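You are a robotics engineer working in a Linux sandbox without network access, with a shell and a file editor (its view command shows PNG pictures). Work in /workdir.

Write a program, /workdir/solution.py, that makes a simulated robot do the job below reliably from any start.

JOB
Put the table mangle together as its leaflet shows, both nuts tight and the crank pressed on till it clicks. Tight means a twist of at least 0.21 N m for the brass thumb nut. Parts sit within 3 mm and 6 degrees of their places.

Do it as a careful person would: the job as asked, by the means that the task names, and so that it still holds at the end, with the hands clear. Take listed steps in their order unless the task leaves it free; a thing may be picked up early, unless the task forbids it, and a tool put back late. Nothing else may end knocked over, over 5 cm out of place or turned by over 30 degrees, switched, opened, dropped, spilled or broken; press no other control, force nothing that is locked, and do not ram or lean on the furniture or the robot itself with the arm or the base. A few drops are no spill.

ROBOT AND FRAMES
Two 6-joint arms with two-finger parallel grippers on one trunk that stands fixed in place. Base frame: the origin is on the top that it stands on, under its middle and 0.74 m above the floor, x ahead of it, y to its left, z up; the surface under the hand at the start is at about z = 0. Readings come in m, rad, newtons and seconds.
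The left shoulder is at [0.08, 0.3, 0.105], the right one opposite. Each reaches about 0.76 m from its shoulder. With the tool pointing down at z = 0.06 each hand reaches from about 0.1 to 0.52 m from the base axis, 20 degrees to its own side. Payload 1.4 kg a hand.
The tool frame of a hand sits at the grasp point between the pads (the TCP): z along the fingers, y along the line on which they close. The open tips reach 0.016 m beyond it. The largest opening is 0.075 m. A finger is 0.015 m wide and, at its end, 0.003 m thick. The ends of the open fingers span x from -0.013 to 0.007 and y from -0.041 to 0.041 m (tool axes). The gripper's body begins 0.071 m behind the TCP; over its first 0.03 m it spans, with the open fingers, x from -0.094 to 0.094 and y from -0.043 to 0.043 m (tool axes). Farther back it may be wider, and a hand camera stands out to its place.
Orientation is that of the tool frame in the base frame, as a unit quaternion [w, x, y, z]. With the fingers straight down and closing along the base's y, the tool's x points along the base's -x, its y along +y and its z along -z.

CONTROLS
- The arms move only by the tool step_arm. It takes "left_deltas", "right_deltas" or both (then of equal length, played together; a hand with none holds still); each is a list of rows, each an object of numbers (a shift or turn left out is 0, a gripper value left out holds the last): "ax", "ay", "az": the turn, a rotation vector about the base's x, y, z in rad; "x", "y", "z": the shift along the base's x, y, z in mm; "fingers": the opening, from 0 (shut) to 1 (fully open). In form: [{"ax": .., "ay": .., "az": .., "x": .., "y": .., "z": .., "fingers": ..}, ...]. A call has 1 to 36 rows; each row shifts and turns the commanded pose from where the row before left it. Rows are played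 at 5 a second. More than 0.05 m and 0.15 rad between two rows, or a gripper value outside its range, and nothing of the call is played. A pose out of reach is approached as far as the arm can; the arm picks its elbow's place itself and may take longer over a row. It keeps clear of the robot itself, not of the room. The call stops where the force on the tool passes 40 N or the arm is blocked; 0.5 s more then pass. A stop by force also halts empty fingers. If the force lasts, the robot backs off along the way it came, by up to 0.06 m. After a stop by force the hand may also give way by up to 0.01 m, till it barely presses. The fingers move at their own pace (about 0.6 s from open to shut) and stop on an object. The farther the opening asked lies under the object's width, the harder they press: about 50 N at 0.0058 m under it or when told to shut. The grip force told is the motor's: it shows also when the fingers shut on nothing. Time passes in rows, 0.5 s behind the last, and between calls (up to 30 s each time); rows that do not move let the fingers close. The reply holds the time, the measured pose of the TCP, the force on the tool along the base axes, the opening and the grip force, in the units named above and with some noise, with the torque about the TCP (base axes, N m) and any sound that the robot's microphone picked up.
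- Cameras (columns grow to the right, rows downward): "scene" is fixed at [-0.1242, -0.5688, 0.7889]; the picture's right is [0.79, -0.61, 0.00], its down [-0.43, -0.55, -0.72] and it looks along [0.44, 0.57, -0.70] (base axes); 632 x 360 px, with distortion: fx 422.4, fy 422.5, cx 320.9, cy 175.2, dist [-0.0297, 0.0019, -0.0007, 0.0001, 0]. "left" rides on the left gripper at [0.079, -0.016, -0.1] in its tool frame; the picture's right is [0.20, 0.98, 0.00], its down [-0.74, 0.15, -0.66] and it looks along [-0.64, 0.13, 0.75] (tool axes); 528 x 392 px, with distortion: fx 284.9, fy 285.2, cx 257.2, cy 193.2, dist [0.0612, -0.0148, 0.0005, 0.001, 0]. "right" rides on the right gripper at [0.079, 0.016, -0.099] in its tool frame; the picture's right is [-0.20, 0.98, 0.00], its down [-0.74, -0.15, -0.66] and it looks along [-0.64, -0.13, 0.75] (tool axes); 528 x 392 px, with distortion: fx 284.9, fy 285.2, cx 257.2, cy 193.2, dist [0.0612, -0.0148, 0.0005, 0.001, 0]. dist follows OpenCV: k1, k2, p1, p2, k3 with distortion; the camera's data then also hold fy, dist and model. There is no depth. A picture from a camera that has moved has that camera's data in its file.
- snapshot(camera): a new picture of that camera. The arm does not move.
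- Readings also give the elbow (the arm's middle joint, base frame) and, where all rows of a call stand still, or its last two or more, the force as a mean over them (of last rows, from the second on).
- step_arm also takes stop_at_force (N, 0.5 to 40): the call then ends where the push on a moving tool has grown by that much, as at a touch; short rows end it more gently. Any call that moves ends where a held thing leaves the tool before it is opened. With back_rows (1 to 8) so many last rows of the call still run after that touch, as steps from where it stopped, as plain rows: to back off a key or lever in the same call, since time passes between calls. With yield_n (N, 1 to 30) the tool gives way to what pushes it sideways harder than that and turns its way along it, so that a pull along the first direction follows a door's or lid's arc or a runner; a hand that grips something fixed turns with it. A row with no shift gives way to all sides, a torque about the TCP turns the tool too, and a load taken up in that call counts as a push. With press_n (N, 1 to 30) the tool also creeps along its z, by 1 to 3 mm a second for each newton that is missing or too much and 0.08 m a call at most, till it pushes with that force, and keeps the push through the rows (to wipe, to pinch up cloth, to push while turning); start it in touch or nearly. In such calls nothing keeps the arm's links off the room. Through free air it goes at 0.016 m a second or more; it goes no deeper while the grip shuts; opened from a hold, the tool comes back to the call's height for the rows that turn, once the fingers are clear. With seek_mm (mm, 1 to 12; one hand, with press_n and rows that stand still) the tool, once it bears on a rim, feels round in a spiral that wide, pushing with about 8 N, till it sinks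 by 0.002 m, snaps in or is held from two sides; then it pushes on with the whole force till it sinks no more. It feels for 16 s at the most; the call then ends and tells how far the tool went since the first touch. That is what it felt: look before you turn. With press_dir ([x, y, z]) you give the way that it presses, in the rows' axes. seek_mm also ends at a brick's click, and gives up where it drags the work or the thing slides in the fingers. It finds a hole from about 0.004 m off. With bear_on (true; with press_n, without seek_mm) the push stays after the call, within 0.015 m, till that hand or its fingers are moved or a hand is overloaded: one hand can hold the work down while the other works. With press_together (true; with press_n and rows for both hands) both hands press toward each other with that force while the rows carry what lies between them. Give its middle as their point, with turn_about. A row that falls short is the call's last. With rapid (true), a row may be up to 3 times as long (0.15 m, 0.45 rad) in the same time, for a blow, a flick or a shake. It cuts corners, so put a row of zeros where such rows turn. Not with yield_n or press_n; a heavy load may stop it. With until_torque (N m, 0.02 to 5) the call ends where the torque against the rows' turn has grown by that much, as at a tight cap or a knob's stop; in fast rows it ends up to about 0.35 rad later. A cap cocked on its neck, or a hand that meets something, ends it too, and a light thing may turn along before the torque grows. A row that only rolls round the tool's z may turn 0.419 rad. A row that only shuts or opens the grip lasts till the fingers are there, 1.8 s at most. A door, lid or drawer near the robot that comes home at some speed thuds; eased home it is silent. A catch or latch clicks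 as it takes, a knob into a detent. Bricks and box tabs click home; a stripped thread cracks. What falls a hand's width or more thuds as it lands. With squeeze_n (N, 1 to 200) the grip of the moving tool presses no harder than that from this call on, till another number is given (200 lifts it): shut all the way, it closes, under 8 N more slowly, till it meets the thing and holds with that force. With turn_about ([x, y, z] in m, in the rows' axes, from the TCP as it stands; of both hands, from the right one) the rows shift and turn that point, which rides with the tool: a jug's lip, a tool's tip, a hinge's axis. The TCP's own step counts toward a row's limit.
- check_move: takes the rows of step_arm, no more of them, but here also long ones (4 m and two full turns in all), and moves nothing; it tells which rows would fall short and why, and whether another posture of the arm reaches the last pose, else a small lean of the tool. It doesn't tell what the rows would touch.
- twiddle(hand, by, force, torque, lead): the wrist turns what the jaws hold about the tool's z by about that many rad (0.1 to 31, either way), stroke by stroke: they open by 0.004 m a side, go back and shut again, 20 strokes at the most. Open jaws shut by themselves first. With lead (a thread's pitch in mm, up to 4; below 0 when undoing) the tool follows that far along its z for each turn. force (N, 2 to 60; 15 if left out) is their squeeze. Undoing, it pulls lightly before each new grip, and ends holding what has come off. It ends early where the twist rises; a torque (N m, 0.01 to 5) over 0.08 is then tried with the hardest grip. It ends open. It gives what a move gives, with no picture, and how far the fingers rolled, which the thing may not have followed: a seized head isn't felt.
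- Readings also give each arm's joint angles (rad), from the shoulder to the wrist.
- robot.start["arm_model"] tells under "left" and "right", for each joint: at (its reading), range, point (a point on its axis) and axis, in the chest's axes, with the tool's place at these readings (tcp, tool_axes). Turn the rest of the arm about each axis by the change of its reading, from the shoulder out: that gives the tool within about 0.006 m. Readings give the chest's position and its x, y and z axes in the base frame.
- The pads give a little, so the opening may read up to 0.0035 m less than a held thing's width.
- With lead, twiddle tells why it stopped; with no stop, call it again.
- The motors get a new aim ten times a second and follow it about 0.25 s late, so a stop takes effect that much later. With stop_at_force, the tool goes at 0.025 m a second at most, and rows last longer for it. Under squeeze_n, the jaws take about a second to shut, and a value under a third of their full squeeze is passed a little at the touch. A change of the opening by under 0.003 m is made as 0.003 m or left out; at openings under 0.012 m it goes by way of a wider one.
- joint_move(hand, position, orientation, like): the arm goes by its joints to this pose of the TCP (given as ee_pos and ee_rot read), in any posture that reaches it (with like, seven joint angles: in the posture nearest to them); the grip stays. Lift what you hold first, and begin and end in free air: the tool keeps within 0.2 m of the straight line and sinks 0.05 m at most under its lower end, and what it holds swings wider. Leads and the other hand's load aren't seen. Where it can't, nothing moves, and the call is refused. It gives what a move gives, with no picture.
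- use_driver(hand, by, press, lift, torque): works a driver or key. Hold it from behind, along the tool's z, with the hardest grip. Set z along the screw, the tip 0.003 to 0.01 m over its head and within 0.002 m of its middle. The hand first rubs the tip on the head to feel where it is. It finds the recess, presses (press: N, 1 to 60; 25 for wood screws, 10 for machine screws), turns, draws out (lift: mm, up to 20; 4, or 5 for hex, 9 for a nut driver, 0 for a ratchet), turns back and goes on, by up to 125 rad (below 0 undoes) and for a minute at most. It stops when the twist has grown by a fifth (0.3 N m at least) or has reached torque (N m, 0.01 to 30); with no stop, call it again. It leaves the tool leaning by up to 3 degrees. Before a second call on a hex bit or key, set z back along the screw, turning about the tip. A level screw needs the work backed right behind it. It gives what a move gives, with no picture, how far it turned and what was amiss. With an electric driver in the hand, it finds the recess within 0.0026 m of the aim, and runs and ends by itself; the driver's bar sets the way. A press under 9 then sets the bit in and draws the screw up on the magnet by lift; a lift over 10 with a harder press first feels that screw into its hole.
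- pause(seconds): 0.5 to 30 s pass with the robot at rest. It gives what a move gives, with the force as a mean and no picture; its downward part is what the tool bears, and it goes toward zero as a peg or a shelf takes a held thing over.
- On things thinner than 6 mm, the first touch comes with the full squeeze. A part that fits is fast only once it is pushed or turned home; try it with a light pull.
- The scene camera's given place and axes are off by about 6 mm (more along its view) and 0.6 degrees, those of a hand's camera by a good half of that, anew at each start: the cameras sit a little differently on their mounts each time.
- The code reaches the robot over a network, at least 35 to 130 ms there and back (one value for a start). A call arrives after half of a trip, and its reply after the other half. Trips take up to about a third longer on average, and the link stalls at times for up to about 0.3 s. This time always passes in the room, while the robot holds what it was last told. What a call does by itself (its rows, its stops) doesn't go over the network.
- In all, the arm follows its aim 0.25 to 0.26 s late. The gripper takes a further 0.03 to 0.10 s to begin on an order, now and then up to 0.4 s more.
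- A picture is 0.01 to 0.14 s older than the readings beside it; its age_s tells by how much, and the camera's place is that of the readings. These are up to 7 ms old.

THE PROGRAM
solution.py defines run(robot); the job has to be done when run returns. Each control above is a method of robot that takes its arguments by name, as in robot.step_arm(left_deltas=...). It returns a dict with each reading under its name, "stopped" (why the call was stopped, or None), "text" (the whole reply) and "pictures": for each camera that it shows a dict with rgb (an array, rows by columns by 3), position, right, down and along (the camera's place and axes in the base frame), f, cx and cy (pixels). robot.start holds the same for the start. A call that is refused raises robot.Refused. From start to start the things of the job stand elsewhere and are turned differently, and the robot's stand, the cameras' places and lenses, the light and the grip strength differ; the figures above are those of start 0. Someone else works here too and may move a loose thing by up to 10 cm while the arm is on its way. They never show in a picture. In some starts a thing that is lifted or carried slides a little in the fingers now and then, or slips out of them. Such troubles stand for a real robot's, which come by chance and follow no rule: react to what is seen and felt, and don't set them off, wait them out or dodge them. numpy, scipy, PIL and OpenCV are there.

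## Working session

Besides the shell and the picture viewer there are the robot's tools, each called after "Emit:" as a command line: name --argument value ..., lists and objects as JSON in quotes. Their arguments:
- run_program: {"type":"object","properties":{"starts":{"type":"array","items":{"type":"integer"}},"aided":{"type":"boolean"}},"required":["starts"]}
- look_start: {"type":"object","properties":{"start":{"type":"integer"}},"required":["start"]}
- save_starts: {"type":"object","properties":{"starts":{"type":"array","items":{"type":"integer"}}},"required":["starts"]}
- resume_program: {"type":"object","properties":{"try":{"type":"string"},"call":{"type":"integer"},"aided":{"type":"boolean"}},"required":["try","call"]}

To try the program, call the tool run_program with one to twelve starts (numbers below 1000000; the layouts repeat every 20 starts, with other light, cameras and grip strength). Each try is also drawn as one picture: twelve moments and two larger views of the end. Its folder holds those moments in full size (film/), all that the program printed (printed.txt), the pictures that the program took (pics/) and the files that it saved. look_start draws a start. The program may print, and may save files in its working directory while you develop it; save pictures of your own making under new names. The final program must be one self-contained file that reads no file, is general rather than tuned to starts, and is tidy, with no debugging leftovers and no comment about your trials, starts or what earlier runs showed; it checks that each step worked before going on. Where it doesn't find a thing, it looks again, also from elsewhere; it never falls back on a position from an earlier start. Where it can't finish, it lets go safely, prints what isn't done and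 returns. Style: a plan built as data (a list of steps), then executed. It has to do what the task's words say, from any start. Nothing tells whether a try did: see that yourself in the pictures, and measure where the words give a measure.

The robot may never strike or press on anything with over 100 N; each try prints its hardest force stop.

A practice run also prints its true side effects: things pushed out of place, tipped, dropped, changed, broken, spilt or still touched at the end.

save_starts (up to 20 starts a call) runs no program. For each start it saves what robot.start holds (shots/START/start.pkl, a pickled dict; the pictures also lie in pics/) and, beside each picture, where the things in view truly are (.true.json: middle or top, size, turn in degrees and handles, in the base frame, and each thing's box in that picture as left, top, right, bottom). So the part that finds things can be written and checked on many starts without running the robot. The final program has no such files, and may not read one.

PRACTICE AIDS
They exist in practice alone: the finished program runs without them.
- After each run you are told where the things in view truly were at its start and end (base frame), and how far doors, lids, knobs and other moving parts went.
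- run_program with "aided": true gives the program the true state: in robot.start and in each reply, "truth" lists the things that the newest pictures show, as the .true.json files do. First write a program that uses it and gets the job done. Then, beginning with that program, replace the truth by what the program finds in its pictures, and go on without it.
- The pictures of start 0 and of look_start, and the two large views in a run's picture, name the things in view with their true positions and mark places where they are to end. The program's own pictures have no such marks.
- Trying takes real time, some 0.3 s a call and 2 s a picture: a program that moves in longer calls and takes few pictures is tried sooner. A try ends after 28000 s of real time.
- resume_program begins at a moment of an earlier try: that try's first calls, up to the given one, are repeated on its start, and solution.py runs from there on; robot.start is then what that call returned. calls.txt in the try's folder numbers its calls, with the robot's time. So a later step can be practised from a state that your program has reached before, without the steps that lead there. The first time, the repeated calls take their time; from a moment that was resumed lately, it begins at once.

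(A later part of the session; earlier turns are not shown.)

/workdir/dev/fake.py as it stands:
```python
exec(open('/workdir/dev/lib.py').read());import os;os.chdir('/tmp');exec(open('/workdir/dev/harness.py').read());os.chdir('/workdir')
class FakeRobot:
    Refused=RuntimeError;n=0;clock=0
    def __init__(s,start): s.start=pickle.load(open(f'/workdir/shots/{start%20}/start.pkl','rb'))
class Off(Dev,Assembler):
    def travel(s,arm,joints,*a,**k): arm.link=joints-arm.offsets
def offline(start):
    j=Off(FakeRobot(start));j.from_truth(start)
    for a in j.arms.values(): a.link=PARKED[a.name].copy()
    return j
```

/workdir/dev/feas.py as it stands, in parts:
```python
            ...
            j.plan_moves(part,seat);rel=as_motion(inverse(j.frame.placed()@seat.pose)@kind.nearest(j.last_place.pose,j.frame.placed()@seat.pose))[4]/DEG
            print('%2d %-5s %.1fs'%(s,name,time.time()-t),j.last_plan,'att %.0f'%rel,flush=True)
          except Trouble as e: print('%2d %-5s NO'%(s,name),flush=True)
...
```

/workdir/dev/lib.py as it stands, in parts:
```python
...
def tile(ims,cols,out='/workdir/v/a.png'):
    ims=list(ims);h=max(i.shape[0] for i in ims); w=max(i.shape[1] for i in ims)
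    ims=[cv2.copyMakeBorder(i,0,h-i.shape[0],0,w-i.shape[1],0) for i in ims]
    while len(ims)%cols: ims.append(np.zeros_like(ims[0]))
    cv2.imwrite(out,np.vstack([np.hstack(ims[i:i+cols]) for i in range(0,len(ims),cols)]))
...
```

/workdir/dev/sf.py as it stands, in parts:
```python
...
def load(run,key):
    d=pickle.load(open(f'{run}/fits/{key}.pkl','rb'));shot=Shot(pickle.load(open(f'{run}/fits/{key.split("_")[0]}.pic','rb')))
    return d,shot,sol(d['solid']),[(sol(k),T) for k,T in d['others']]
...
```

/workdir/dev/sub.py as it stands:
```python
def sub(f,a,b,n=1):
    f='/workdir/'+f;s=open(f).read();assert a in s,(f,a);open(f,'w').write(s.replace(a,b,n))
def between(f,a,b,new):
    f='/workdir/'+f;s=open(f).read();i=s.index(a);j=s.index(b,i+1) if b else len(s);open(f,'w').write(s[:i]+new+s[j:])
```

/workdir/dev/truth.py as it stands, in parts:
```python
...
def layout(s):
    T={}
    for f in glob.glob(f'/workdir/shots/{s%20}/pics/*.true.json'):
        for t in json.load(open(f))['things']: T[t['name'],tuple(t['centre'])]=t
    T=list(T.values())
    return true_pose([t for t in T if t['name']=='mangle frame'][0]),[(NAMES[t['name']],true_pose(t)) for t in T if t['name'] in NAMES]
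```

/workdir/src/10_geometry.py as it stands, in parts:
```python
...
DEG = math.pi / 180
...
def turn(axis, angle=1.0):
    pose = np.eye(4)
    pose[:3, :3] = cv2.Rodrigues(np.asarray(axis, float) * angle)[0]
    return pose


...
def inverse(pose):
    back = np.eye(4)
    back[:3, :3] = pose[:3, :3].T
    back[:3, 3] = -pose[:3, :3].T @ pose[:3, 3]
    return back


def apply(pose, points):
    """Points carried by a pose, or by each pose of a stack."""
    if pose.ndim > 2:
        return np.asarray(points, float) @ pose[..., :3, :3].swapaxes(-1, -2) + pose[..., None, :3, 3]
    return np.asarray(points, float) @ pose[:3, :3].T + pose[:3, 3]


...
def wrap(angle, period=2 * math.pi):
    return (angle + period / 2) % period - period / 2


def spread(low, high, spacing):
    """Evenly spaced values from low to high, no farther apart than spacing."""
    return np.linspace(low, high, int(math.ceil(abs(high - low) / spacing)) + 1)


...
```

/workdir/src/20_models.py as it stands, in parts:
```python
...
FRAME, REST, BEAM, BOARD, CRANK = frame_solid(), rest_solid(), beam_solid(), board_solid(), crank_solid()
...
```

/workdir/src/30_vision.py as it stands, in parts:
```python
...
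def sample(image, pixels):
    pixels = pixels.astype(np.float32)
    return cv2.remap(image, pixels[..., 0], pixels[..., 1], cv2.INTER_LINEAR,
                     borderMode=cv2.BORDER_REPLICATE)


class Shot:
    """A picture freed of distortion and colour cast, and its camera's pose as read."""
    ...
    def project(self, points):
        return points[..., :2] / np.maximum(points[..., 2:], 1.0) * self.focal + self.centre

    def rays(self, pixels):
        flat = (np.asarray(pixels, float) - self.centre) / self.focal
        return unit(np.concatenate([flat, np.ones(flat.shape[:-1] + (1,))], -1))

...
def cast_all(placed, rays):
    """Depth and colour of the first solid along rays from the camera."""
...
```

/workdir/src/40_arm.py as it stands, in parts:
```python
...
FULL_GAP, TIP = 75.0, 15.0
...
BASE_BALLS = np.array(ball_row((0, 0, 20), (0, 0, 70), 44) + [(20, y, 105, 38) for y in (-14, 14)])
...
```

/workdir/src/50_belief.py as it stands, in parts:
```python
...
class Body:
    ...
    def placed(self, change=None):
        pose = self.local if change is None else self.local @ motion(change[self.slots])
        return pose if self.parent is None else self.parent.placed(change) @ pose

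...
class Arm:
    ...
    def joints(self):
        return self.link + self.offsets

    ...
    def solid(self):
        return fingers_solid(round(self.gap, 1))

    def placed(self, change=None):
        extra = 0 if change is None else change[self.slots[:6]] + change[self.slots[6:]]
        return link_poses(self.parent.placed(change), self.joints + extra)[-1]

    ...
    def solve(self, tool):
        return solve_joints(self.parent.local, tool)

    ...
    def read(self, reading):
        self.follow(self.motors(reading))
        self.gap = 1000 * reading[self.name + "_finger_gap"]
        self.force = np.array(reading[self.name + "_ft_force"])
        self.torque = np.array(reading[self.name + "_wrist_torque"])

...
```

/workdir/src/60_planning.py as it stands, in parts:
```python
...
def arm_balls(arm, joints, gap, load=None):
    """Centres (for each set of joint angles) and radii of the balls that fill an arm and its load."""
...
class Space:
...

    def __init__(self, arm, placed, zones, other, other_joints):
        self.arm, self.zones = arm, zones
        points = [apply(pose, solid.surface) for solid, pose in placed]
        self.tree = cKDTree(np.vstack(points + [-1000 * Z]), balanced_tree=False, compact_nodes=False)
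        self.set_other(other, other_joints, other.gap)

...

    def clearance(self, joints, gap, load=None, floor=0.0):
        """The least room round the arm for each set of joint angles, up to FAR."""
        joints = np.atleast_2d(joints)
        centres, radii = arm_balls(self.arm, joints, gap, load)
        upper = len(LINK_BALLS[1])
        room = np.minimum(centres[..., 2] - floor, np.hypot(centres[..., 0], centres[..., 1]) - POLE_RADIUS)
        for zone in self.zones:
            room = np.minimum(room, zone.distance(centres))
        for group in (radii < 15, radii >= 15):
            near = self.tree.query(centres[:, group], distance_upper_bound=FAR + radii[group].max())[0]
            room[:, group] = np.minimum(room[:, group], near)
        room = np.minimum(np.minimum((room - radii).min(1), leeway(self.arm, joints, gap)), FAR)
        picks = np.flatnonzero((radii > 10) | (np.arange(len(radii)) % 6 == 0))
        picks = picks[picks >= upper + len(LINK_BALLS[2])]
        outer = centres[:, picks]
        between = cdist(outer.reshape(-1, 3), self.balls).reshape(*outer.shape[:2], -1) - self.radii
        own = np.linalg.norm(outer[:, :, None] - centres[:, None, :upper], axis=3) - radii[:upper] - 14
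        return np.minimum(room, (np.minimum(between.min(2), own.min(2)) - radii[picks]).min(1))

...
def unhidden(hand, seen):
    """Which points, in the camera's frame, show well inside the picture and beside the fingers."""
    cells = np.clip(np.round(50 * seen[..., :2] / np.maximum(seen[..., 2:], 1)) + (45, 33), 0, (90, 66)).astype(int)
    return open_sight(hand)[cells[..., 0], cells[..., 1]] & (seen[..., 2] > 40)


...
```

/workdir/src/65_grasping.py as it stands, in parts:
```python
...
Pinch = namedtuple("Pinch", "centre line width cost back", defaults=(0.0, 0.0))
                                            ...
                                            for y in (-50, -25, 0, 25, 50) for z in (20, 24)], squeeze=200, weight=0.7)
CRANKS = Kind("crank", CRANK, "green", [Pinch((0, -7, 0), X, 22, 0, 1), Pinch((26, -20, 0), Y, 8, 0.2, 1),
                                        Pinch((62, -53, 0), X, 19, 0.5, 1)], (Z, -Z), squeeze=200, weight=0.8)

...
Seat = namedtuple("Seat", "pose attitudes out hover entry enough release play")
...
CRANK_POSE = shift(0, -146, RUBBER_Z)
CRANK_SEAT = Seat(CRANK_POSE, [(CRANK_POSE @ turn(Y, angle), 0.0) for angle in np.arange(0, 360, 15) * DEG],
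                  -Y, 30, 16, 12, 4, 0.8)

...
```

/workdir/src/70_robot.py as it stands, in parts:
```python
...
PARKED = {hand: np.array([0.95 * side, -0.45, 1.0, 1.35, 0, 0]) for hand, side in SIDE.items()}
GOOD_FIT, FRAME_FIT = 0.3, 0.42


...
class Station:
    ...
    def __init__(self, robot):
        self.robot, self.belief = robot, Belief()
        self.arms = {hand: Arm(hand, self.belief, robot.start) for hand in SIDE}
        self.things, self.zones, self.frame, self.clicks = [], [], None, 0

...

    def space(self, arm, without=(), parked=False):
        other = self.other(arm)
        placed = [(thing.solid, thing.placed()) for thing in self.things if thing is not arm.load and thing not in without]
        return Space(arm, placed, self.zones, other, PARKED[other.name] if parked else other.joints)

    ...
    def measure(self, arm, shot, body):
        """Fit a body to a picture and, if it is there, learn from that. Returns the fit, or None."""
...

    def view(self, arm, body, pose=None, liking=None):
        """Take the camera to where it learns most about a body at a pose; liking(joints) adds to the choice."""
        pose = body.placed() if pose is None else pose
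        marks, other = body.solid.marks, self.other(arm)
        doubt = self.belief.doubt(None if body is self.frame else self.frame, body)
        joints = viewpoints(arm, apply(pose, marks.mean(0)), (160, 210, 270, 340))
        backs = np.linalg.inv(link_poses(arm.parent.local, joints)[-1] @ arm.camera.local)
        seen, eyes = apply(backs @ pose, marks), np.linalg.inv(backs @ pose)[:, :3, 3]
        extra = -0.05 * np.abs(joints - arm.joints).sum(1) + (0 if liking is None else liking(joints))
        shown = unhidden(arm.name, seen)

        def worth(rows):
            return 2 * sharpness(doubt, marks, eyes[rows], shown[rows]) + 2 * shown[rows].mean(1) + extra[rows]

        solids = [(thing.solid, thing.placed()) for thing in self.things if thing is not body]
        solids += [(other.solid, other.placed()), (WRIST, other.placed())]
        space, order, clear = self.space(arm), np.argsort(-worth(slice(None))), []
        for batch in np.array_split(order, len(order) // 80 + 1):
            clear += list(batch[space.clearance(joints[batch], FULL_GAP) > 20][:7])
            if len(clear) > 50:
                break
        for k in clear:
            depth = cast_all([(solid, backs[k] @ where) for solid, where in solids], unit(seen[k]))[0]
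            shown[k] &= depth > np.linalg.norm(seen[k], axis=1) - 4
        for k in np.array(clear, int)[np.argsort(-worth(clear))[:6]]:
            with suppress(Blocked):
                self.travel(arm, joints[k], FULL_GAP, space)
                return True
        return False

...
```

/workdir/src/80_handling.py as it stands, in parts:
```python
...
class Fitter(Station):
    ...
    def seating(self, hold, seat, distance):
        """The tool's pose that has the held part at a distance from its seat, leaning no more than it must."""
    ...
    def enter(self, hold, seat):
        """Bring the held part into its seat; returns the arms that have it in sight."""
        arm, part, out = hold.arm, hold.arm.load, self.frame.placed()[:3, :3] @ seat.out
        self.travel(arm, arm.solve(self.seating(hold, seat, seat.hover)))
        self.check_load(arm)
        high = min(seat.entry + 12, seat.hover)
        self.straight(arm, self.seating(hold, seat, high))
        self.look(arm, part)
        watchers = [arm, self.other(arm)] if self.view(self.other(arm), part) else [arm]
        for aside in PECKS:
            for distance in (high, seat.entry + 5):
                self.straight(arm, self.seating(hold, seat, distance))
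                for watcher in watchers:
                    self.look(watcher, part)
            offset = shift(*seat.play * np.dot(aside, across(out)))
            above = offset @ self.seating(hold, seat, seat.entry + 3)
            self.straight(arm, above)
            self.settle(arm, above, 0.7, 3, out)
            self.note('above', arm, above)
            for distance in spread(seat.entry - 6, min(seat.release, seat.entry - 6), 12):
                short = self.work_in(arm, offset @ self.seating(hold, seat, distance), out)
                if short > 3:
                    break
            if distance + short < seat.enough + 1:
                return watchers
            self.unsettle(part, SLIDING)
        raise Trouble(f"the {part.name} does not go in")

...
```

```bash
cd /workdir && export OMP_NUM_THREADS=1
python3 - <<'EOF'
exec(open('/workdir/dev/sub.py').read())
between('src/60_planning.py','''    def __init__(self, arm, placed, zones, other, other_joints):''','''    def clearance(''','''    def __init__(self, arm, placed, zones, other, other_postures):
        self.arm, self.zones = arm, zones
        points = [apply(pose, solid.surface) for solid, pose in placed]
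        self.tree = cKDTree(np.vstack(points + [-1000 * Z]), balanced_tree=False, compact_nodes=False)
        centres, radii = arm_balls(other, np.atleast_2d(other_postures), other.gap)
        picks = (radii > 10) | (np.arange(len(radii)) % 6 == 0)
        bases = [apply(each.parent.local, BASE_BALLS[:, :3]) for each in (arm, other)]
        self.balls = np.vstack([*centres[:, picks], *bases])
        self.radii = np.r_[np.tile(radii[picks] + 20, len(centres)), BASE_BALLS[:, 3] + 5, BASE_BALLS[:, 3] + 14]

''')
sub('src/70_robot.py','''    def space(self, arm, without=(), parked=False):''','''    def space(self, arm, without=(), parked=False, coming=()):
        """An arm's free space with the other one parked, or as it is and in the postures to come."""''')
sub('src/70_robot.py','PARKED[other.name] if parked else other.joints)','PARKED[other.name] if parked else [other.joints, *coming])')
sub('src/70_robot.py','''    def view(self, arm, body, pose=None, liking=None):
        """Take the camera to where it learns most about a body at a pose; liking(joints) adds to the choice."""
        pose = body.placed() if pose is None else pose
        marks, other = body.solid.marks, self.other(arm)''','''    def view(self, arm, body, liking=None, coming=()):
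        """Take the camera to where it learns most about a body; liking(joints) adds to the choice."""
        pose, marks, other = body.placed(), body.solid.marks, self.other(arm)''')
sub('src/70_robot.py','space, order, clear = self.space(arm),','space, order, clear = self.space(arm, coming=coming),')
sub('src/70_robot.py','space.clearance(joints[batch], FULL_GAP) > 20]','space.clearance(joints[batch], FULL_GAP, floor=CLUTTER) > 18]')
sub('src/70_robot.py','GOOD_FIT, FRAME_FIT = 0.3, 0.42','GOOD_FIT, FRAME_FIT = 0.3, 0.42\nCLUTTER = 60.0')
sub('src/80_handling.py','''        watchers = [arm, self.other(arm)] if self.view(self.other(arm), part) else [arm]''','''        coming = [arm.solve(self.seating(hold, seat, distance)) for distance in spread(seat.release, seat.hover, 35)]
        watchers = [arm, self.other(arm)] if self.view(self.other(arm), part, coming=coming) else [arm]''')
sub('src/65_grasping.py','''CRANK_SEAT = Seat(CRANK_POSE, [(CRANK_POSE @ turn(Y, angle), 0.0) for angle in np.arange(0, 360, 15) * DEG],
                  -Y, 30, 16, 12, 4, 0.8)''','''HANGING = [(CRANK_POSE @ turn(Y, angle), abs(wrap(angle - math.pi / 2)) / 2) for angle in np.arange(0, 360, 15) * DEG]
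CRANK_SEAT = Seat(HANGING[6][0], HANGING, -Y, 30, 16, 8, 2, 0.8)''')
sub('src/65_grasping.py','Pinch((26, -20, 0), Y, 8, 0.2, 1),','Pinch((26, -20, 0), Y, 8, 0.2, 1),\n                                        Pinch((40, -20, 0), Y, 8, 0.25, 1),')
sub('dev/feas.py',"print('%2d %-5s %.1fs'","rel=rel if kind is not CRANKS else 15*j.last_place.attitude\n            print('%2d %-5s %.1fs'")
EOF
(python3 dev/feas.py 'range(0,20,2)' crank > /tmp/a.txt &  python3 dev/feas.py 'range(1,20,2)' crank > /tmp/b.txt; wait); sort -n /tmp/a.txt /tmp/b.txt | cut -c1-100
cat > dev/col.py <<'EOF'
exec(open('/workdir/dev/fake.py').read())
import collections
S=collections.defaultdict(list)
for run in sorted(glob.glob('runs/01[479]_start*')):
    st=int(run.split('start')[1]);F,parts=layout(st)
    for f in glob.glob(run+'/fits/*_*.pkl'):
        n=int(f.split('/')[-1].split('_')[0])
        if not 14<n<52 or 'frame' not in f: continue
        d=pickle.load(open(f,'rb'))
        if d['sup']<.5: continue
        shot=Shot(pickle.load(open(f'{run}/fits/{n}.pic','rb')));back=d['pose']@inverse(F)
        for k,T in parts:
            P=back@T;c=apply(P,k.middle)
            if not unhidden(d['hand'],c) or c[2]>480: continue
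            pts=shot.project(apply(P,k.middle+.6*(k.load-k.middle)));rays=shot.rays(pts);dep,col=cast_all([(k.solid,P),(FRAME,d['pose'])],rays)
            ok=(col==k.colour)&unhidden(d['hand'],rays*200)&(dep<cast_all([(FRAME,d['pose'])],rays)[0])
            if ok.sum()>10: S[k.name].append(np.median(sample(shot.hsv,pts[ok][None])[0],0))
for k,v in S.items():
    v=np.array(v);v[:,0]=(v[:,0]+60)%360-60;print(k,len(v),*[np.percentile(v[:,i],[3,15,50,85,97]) for i in range(3)])
EOF
python3 dev/col.py
```

```text
 0 crank 0.5s 2.6 R [] w8 pick 0/0.19 seat 60/0.82 att 300
 1 crank 0.5s 2.6 R [] w8 pick 15/0.57 seat 75/0.52 att 300
 2 crank 0.4s 2.6 R [] w8 pick 15/0.57 seat 75/0.50 att 300
 4 crank 0.4s 2.5 R [] w19 pick 0/0.21 seat 0/0.18 att 0
 5 crank 0.5s 2.7 R [] w8 pick 15/0.53 seat 75/0.68 att 300
 6 crank 0.4s 2.7 R [] w8 pick 15/0.57 seat 75/0.49 att 300
 7 crank 0.4s 2.7 R [] w8 pick 15/0.43 seat 75/0.62 att 300
 8 crank 0.5s 2.5 R [] w19 pick 15/0.37 seat 15/0.21 att 0
 9 crank 0.4s 2.6 R [] w8 pick 0/0.22 seat 60/0.88 att 300
10 crank 0.4s 2.6 R [] w8 pick 15/0.59 seat 75/0.58 att 300
11 crank 0.4s 2.7 R [] w8 pick 15/0.56 seat 75/0.73 att 300
12 crank 0.4s 2.6 R [] w8 pick 15/0.57 seat 75/0.58 att 300
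13 crank 0.4s 2.6 R [] w8 pick 0/0.22 seat 60/0.71 att 300
14 crank 0.5s 2.7 R [] w19 pick 30/0.21 seat 30/0.26 att 0
15 crank 0.5s 2.7 R [] w8 pick 15/0.48 seat 75/0.45 att 300
16 crank 0.4s 2.6 R [] w8 pick 0/0.17 seat 60/0.97 att 300
17 crank 0.4s 2.6 R [] w8 pick 15/0.59 seat 75/0.49 att 300
18 crank 0.4s 2.6 R [] w8 pick 0/0.27 seat 60/0.65 att 300
19 crank 0.4s 2.6 R [] w19 pick 15/0.18 seat 15/0.20 att 0
spring 14 [ 2.85  3.43  5.48  5.89 12.72] [0.35 0.62 0.66 0.67 0.68] [ 67.16  95.35 125.32 132.95 133.37]
nut 14 [38.94 39.18 39.93 40.62 42.37] [0.07 0.7  0.75 0.77 0.77] [ 47.3  102.92 123.2  129.7  132.12]
crank 9 [133.05 135.65 147.86 148.81 148.87] [0.29 0.3  0.33 0.34 0.34] [ 83.5   85.77  89.66 104.35 110.86]
wooden roller 52 [29.66 30.84 34.56 35.32 35.8 ] [0.4  0.41 0.42 0.44 0.47] [138.33 165.78 205.35 224.57 247.32]
rubber roller 64 [212.95 213.8  215.02 216.48 217.29] [0.46 0.48 0.5  0.52 0.53] [ 96.53 122.8  153.81 180.89 195.4 ]
feed board 14 [33.76 34.07 35.79 38.11 42.15] [0.35 0.37 0.41 0.43 0.43] [166.36 178.8  219.91 230.02 236.7 ]
bearing 12 [27.87 28.55 29.48 45.21 74.23] [0.06 0.45 0.66 0.69 0.69] [ 81.08  81.49 101.48 130.03 174.36]
pressure block 17 [33.37 36.58 38.36 39.21 39.55] [0.11 0.13 0.2  0.21 0.22] [100.93 117.31 126.27 199.23 213.51]
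```

```bash
cd /workdir; wc -l src/* dev/*; ls runs | tail -20
```

```text
   293 src/10_geometry.py
    85 src/20_models.py
   226 src/30_vision.py
    39 src/35_table.py
   116 src/40_arm.py
   224 src/50_belief.py
   153 src/60_planning.py
   212 src/65_grasping.py
   202 src/70_robot.py
   220 src/80_handling.py
    62 src/85_fastening.py
    32 dev/ba0.py
    15 dev/bench.py
     3 dev/cams004.pkl
    20 dev/cm.py
    20 dev/cm2.py
    19 dev/col.py
    12 dev/e1.py
    27 dev/e2.py
    35 dev/e3.py
    32 dev/e4.py
    36 dev/e5.py
    16 dev/f2.py
    17 dev/f3.py
    19 dev/f4.py
    19 dev/f5.py
    16 dev/f6.py
    10 dev/fake.py
    19 dev/feas.py
    17 dev/fing.py
    40 dev/fr.pkl
    14 dev/fr.py
    22 dev/frfit.py
     9 dev/g1.py
    60 dev/harness.py
  1671 dev/kc.pkl
    41 dev/kc.py
    53 dev/kc2.py
    19 dev/kin0.py
     9 dev/lay.py
     3 dev/lg.sh
    26 dev/lib.py
    15 dev/lm.py
    17 dev/m.py
     3 dev/mk.sh
    73 dev/models.py
    19 dev/mont.py
    13 dev/ov0.py
    31 dev/parts.py
    16 dev/sf.py
    13 dev/stf.py
     4 dev/sub.py
    21 dev/tri.py
    14 dev/truth.py
    61 dev/vl.py
    15 dev/x1.py
    13 dev/x2.py
    14 dev/x3.py
    11 dev/x4.py
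    23 dev/x5.py
    29 dev/x6.py
    19 dev/x7.py
    24 dev/x8.py
   113 dev/xlib.py
  4744 total
013_start5
013_start9
014_start0
014_start2
014_start9
015_start0
015_start6
016_start0
017_start1
017_start2
017_start4
017_start5
017_start7
017_start8
018_start1
018_start2
019_start2
019_start5
019_start7
019_start8
```

```bash
cd /workdir; cat src/0* src/10_geometry.py src/20_models.py
```

```text
import math
from collections import namedtuple
from contextlib import suppress
from functools import cached_property, lru_cache

import cv2
import numpy as np
from scipy.spatial import ConvexHull, cKDTree
from scipy.spatial.distance import cdist
from scipy.spatial.transform import Rotation

# ----------------------------------------------------------------------------
# Poses (4 x 4 matrices; lengths in mm, angles in rad)
# ----------------------------------------------------------------------------

DEG = math.pi / 180
X, Y, Z = np.eye(3)


def unit(v):
    v = np.asarray(v, float)
    return v / np.maximum(np.linalg.norm(v, axis=-1, keepdims=True), 1e-12)


def shift(x=0.0, y=0.0, z=0.0):
    pose = np.eye(4)
    pose[:3, 3] = x, y, z
    return pose


def turn(axis, angle=1.0):
    pose = np.eye(4)
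    pose[:3, :3] = cv2.Rodrigues(np.asarray(axis, float) * angle)[0]
    return pose


def motion(v):
    """The pose of a shift v[:3] and a rotation vector v[3:]."""
    pose = turn(v[3:6])
    pose[:3, 3] = v[:3]
    return pose


def as_motion(pose):
    return np.r_[pose[:3, 3], Rotation.from_matrix(pose[:3, :3]).as_rotvec()]


def inverse(pose):
    back = np.eye(4)
    back[:3, :3] = pose[:3, :3].T
    back[:3, 3] = -pose[:3, :3].T @ pose[:3, 3]
    return back


def apply(pose, points):
    """Points carried by a pose, or by each pose of a stack."""
    if pose.ndim > 2:
        return np.asarray(points, float) @ pose[..., :3, :3].swapaxes(-1, -2) + pose[..., None, :3, 3]
    return np.asarray(points, float) @ pose[:3, :3].T + pose[:3, 3]


def apart(a, b):
    """Distance and angle between two poses."""
    cosine = ((a[:3, :3] * b[:3, :3]).sum() - 1) / 2
    return np.linalg.norm(a[:3, 3] - b[:3, 3]), math.acos(min(1.0, max(-1.0, cosine)))


def blend(a, b, part):
    step = as_motion(inverse(a) @ b)
    return a @ motion(step * part)


def heading(pose):
    return math.atan2(pose[1, 0], pose[0, 0])


def wrap(angle, period=2 * math.pi):
    return (angle + period / 2) % period - period / 2


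def spread(low, high, spacing):
    """Evenly spaced values from low to high, no farther apart than spacing."""
    return np.linspace(low, high, int(math.ceil(abs(high - low) / spacing)) + 1)


def thinned(points, spacing):
    return points[np.unique(np.round(points / spacing), axis=0, return_index=True)[1]]


def across(axis):
    """Two unit vectors at right angles to an axis and to each other."""
    u = unit(np.cross(axis, X if abs(axis[0]) < 0.8 else Y))
    return u, np.cross(axis, u)


# ----------------------------------------------------------------------------
# Solids made of convex pieces
# ----------------------------------------------------------------------------

SKIN = 0.12


class Hull:
    """A convex polyhedron; a blended one has no edges that show."""

    def __init__(self, corners, colour, blended=False):
        self.corners, self.colour, self.blended = np.array(corners, float), colour, blended
        planes = []
        for plane in ConvexHull(self.corners).equations:
            if not any(np.abs(plane - known).max() < 1e-4 for known in planes):
                planes.append(plane)
        self.planes = np.array(planes)

    def moved(self, pose):
        return Hull(apply(pose, self.corners), self.colour, self.blended)

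    def distance(self, points):
        return (points @ self.planes[:, :3].T + self.planes[:, 3]).max(-1)

    def entry(self, eye, rays):
        """Where each ray enters the piece (inf: nowhere)."""
        rate = rays @ self.planes[:, :3].T
        height = self.planes[:, :3] @ eye + self.planes[:, 3] + SKIN
        reach = -height / np.where(np.abs(rate) < 1e-9, 1e-9, rate)
        near = np.where(rate < 0, reach, -np.inf).max(1)
        far = np.where(rate >= 0, reach, np.inf).min(1)
        return np.where((near < far) & (near > 0), near, np.inf)

    def creases(self, spacing):
        """Points on the edges and the edges' directions."""
        on = np.abs(self.corners @ self.planes[:, :3].T + self.planes[:, 3]) < 1e-3
        points, tangents = [], []
        for i, j in zip(*np.triu_indices(len(self.corners), 1)):
            side = self.corners[j] - self.corners[i]
            if (on[i] & on[j]).sum() >= 2 and np.linalg.norm(side) > 1.5:
                count = max(1, int(np.linalg.norm(side) / spacing))
                points.append(self.corners[i] + np.outer((np.arange(count) + 0.5) / count, side))
                tangents.append(np.tile(unit(side), (count, 1)))
        return np.vstack(points), np.vstack(tangents)

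    def surface(self, spacing):
        points = [self.creases(spacing)[0], self.corners]
        for plane in self.planes:
            face = self.corners[np.abs(self.corners @ plane[:3] + plane[3]) < 1e-3]
            axes = np.array(across(plane[:3]))
            spans = [spread(side.min(), side.max(), spacing) for side in axes @ face.T]
            grid = np.stack(np.meshgrid(*spans), -1).reshape(-1, 2) @ axes - plane[3] * plane[:3]
            points.append(grid[self.distance(grid) < 0.01])
        return np.vstack(points)


class Rod:
    """A round bar from a to b; a blended one has no rims that show."""

    def __init__(self, a, b, radius, colour, blended=False):
        self.a, self.b = np.array(a, float), np.array(b, float)
        self.radius, self.colour, self.blended = radius, colour, blended
        self.length = np.linalg.norm(self.b - self.a)
        self.axis = (self.b - self.a) / self.length
        u, v = across(self.axis)
        self.corners = np.array([end + radius * (i * u + j * v) for end in (self.a, self.b)
                                 for i in (-1, 1) for j in (-1, 1)])

    def moved(self, pose):
        return Rod(apply(pose, self.a), apply(pose, self.b), self.radius, self.colour, self.blended)

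    def distance(self, points):
        along = (points - self.a) @ self.axis
        radial = np.linalg.norm(points - self.a - along[..., None] * self.axis, axis=-1)
        return np.maximum(radial - self.radius, np.abs(along - self.length / 2) - self.length / 2)

    def entry(self, eye, rays):
        start, rate = (eye - self.a) @ self.axis, rays @ self.axis
        offset, flat = eye - self.a - start * self.axis, rays - np.outer(rate, self.axis)
        a, b = (flat * flat).sum(1) + 1e-12, flat @ offset
        square = b * b - a * (offset @ offset - (self.radius - SKIN) ** 2)
        root = np.sqrt(np.maximum(square, 0))
        rate = np.where(np.abs(rate) < 1e-9, 1e-9, rate)
        ends = (SKIN - start) / rate, (self.length - SKIN - start) / rate
        near = np.maximum((-b - root) / a, np.minimum(*ends))
        far = np.minimum((-b + root) / a, np.maximum(*ends))
        return np.where((square > 0) & (near < far) & (near > 0), near, np.inf)

    def creases(self, spacing):
        rims = [circle(end, self.axis, self.radius, spacing) for end in (self.a, self.b)]
        return np.vstack([rim[0] for rim in rims]), np.vstack([rim[1] for rim in rims])

    def surface(self, spacing):
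        rings = [(self.a + self.axis * along, self.radius) for along in spread(0, self.length, spacing)]
        rings += [(end, radius) for end in (self.a, self.b) for radius in np.arange(0.1, self.radius, spacing)]
        return np.vstack([circle(centre, self.axis, radius, spacing)[0] for centre, radius in rings])

    def outline(self, eye, spacing):
        """Points on the two lines where the bar turns away from the eye."""
        offset = eye - self.a - ((eye - self.a) @ self.axis) * self.axis
        cosine = self.radius / max(np.linalg.norm(offset), 1e-6)
        if cosine > 0.9:
            return np.zeros((0, 3))
        toward, side = unit(offset), np.cross(self.axis, unit(offset))
        count = max(2, int(self.length / spacing))
        line = self.a + np.outer((np.arange(count) + 0.5) / count, self.b - self.a)
        sine = math.sqrt(1 - cosine ** 2)
        return np.vstack([line + self.radius * (cosine * toward + s * sine * side) for s in (-1, 1)])


def circle(centre, axis, radius, spacing):
    u, v = across(axis)
    angles = np.linspace(0, 2 * math.pi, max(14, int(2 * math.pi * radius / spacing)), endpoint=False)
    cos, sin = np.cos(angles)[:, None], np.sin(angles)[:, None]
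    return centre + radius * (cos * u + sin * v), cos * v - sin * u


def box(xs, ys, zs, colour, blended=False):
    return Hull([(x, y, z) for x in xs for y in ys for z in zs], colour, blended)


def prism(profile, ys, colour):
    """A profile in x and z, drawn out along y."""
    return Hull([(x, y, z) for x, z in profile for y in ys], colour)


def bore(centre, axis, radius):
    """The mouth of a hole, as a dark disc that lies in the face."""
    centre, axis = np.array(centre, float), np.array(axis, float)
    return Rod(centre - 0.5 * axis, centre + 0.05 * axis, radius, "hole")


class Solid:
    """A rigid thing: its pieces, and points on the edges that can show in a picture."""

    def __init__(self, pieces, spacing):
        self.pieces, self.spacing = pieces, spacing
        self.colours = np.array([piece.colour for piece in pieces] + [""])
        self.blended = np.array([piece.blended for piece in pieces])
        self.corners = np.vstack([piece.corners for piece in pieces])
        self.middles = np.array([piece.corners.mean(0) for piece in pieces])
        self.radii = np.array([np.linalg.norm(piece.corners - middle, axis=1).max()
                               for piece, middle in zip(pieces, self.middles)])
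        found = [self._open_creases(index) for index in range(len(pieces))]
        self.points, self.tangents, self.owners = (np.concatenate(part) for part in zip(*found))

    def _open_creases(self, index):
        """A piece's edges without those that are buried or lie in a flat face."""
        piece = self.pieces[index]
        points, tangents = piece.creases(self.spacing)
        if piece.blended:
            keep = np.zeros(len(points), bool)
        elif piece.colour == "hole":
            keep = (points - piece.a) @ piece.axis > piece.length / 2
        else:
            u = unit(np.cross(tangents, (0.31, 0.57, 0.76)))
            v = np.cross(tangents, u)
            ring = np.stack([points + 0.3 * (math.cos(a) * u + math.sin(a) * v)
                             for a in np.linspace(0.1, 0.1 + 2 * math.pi, 24, endpoint=False)], 1)
            filled = (self.distance(ring) < 0.02).mean(1)
            keep = (filled < 0.8) & (np.abs(filled - 0.5) > 0.14)
        return points[keep], tangents[keep], np.full(keep.sum(), index)

    @cached_property
    def surface(self):
        return thinned(np.vstack([piece.surface(2.5) for piece in self.pieces]), 1.8)

    @cached_property
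    def marks(self):
        """A few points, far apart, that stand for the whole."""
        marks = [self.points[0]]
        for _ in range(23):
            marks.append(self.points[cdist(self.points, marks).min(1).argmax()])
        return np.array(marks)

    def distance(self, points):
        return np.min([piece.distance(points) for piece in self.pieces], 0)

    def cast(self, eye, rays):
        """For unit rays: how far to the first piece, and which it is (-1: none)."""
        depth, which = np.full(len(rays), np.inf), np.full(len(rays), -1)
        offsets = self.middles - eye
        passing = (offsets ** 2).sum(1) - (rays @ offsets.T) ** 2 < self.radii ** 2
        for index in np.flatnonzero(passing.any(0)):
            rows = np.flatnonzero(passing[:, index])
            entry = self.pieces[index].entry(eye, rays[rows])
            nearer = entry < depth[rows]
            depth[rows[nearer]], which[rows[nearer]] = entry[nearer], index
        return depth, which

    def edges(self, eye):
        """Points, directions and pieces of all edges and outlines, seen or hidden."""
        found = [(self.points, self.tangents, self.owners)]
        for index, piece in enumerate(self.pieces):
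            if isinstance(piece, Rod) and piece.length > 2:
                line = piece.outline(eye, self.spacing)
                found.append((line, np.tile(piece.axis, (len(line), 1)), np.full(len(line), index)))
        return (np.concatenate(part) for part in zip(*found))


# ----------------------------------------------------------------------------
# The mangle. The frame's origin is under its middle, y runs along the rollers
# to the left, x from the front board to the rear one.
# ----------------------------------------------------------------------------

POST_Y, POST_TOP, STUD_X, STUD_TOP, PILLAR_TOP = 124.0, 122.6, 22.5, 182.0, 155.0
PIN_X, PIN_Y, SHELF_TOP, PIN_TOP = 48.0, 75.0, 66.6, 79.5
BASE_TOP = 14.0
BOTH = (-1, 1)


def frame_solid():
    top, bead = BASE_TOP, 6.5
    a, b = 77.7 - bead, 145.1 - bead
    pieces = [box((-a, a), (-b, b), (0, top), "green", True)]
    for s in BOTH:
        pieces += [Rod((s * a, -b, 8.9), (s * a, b, 8.9), bead, "green", True),
                   Rod((-a, s * b, 8.9), (a, s * b, 8.9), bead, "green", True),
                   box((-14.5, 14.5), (s * 112.3, s * 135.6), (top, 49), "green"),
                   Rod((-s * STUD_X, s * POST_Y, PILLAR_TOP), (-s * STUD_X, s * POST_Y, STUD_TOP), 2.7, "steel")]
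        for t in BOTH:
            pillar, pin = np.array([t * STUD_X, s * POST_Y, 0]), np.array([t * PIN_X, s * PIN_Y, 0])
            pieces += [box((t * 14.5, t * 30.5), (s * 112.3, s * 135.6), (top, POST_TOP), "green"),
                       box((t * 6.7, t * 14.5), (s * 112.3, s * 115.4), (49, POST_TOP), "green"),
                       box((t * 6.7, t * 14.5), (s * 132.5, s * 135.6), (49, POST_TOP), "green"),
                       prism([(t * 30.5, top), (t * 56, top), (t * 30.5, 47)], (s * 112.3, s * 135.6), "green"),
                       Rod(pillar + POST_TOP * Z, pillar + PILLAR_TOP * Z, 6.1, "steel"),
                       box((t * 32.1, t * 71.7), (s * 66.25, s * 83.75), (62.5, SHELF_TOP), "green"),
                       Rod(pin + SHELF_TOP * Z, pin + (PIN_TOP - 2) * Z, 3.7, "steel", True),
                       Rod(pin + (PIN_TOP - 2) * Z, pin + PIN_TOP * Z, 2.9, "steel"),
                       Rod(pin + top * Z, pin + 62.5 * Z, 6.85, "green", True)]
    return Solid(pieces, 3.5)


def notched(plain, open_side, colour):
    """A slide block from its plain face to the face with the shaft's notch."""
    deep = math.copysign(6.3, open_side - plain)
    floor, knee = open_side - deep, open_side - 0.62 * deep
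    pieces = [box((-13.5, 13.5), (-7.5, 7.5), (plain, floor), colour)]
    for t in BOTH:
        pieces += [prism([(t * 13.5, floor), (t * 13.5, knee), (t * 4.7, knee), (t * 1.6, floor)], (-7.5, 7.5), colour),
                   prism([(t * 13.5, knee), (t * 13.5, open_side), (t * 6.3, open_side), (t * 4.7, knee)],
                         (-7.5, 7.5), colour)]
    return pieces


def roller_solid(colour, right_end, stub=()):
    return Solid([Rod(-110 * Y, 110 * Y, 22, colour), Rod(110 * Y, 140 * Y, 5.6, "steel"),
                  Rod(-110 * Y, -right_end * Y, 5.6, "steel"), *stub], 3)


def beam_solid():
    rib = Hull([(x, s * y, z) for x in (-6.8, 6.8) for s in BOTH for y, z in ((84, 10), (45, 32))], "green")
    holes = [bore((-s * STUD_X, s * POST_Y, 10), Z, 3.5) for s in BOTH]
    return Solid([box((-30, 30), (-138, 138), (0, 10), "green"), rib, *holes], 3)


def board_solid():
    holes = [bore((-4, s * PIN_Y, 8), Z, 4.5) for s in BOTH]
    return Solid([box((-25, 25), (-100, 100), (0, 8), "wood"), box((13.5, 25), (-60, 60), (8, 22), "wood"), *holes], 2.5)


def crank_solid():
    """The origin is the mouth of the bore, which opens toward y; the arm points along x."""
    handle = [Rod((62, -start, 0), (62, -end, 0), radius, "handle")
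              for start, end, radius in ((24, 40, 7.4), (40, 66, 9.6), (66, 76, 8.2))]
    return Solid([Rod(0 * Y, -24 * Y, 11, "green"), box((0, 68), (-16, -24), (-5.6, 5.6), "green"),
                  bore(0 * Y, Y, 4.6), *handle], 1.8)


def rest_solid():
    rails = [box((-58, 58), (s * 116, s * 128), (6, 26), "wood") for s in BOTH]
    lugs = [box((x - 4, x + 4), (s * 116, s * 128), (26, 36), "wood") for s in BOTH for x in (-49, -27, 27, 49)]
    return Solid([box((-62.5, 62.5), (-165, 165), (0, 6), "wood"), *rails, *lugs], 4)


FRAME, REST, BEAM, BOARD, CRANK = frame_solid(), rest_solid(), beam_solid(), board_solid(), crank_solid()
BEARING = Solid(notched(0, 24, "bronze"), 1.3)
BLOCK = Solid(notched(26.5, 0, "white") + [Rod(26.5 * Z, 35.8 * Z, 4.5, "white", True), Rod(35.8 * Z, 38 * Z, 3.1, "white")], 1.3)
SPRING = Solid([Rod(0.3 * Z, 25.7 * Z, 7.85, "red"), bore(25.7 * Z, Z, 5.5)], 1.3)
NUT = Solid([Rod(6 * Z, 16 * Z, 14, "brass"), Rod(0 * Z, 6 * Z, 7, "brass"), bore(16 * Z, Z, 3)], 1.5)
WOOD_ROLLER = roller_solid("wood", 140)
RUBBER_ROLLER = roller_solid("blue", 146, [Rod(-146 * Y, -162 * Y, 4, "steel")])cat: 'src/0*': No such file or directory
```

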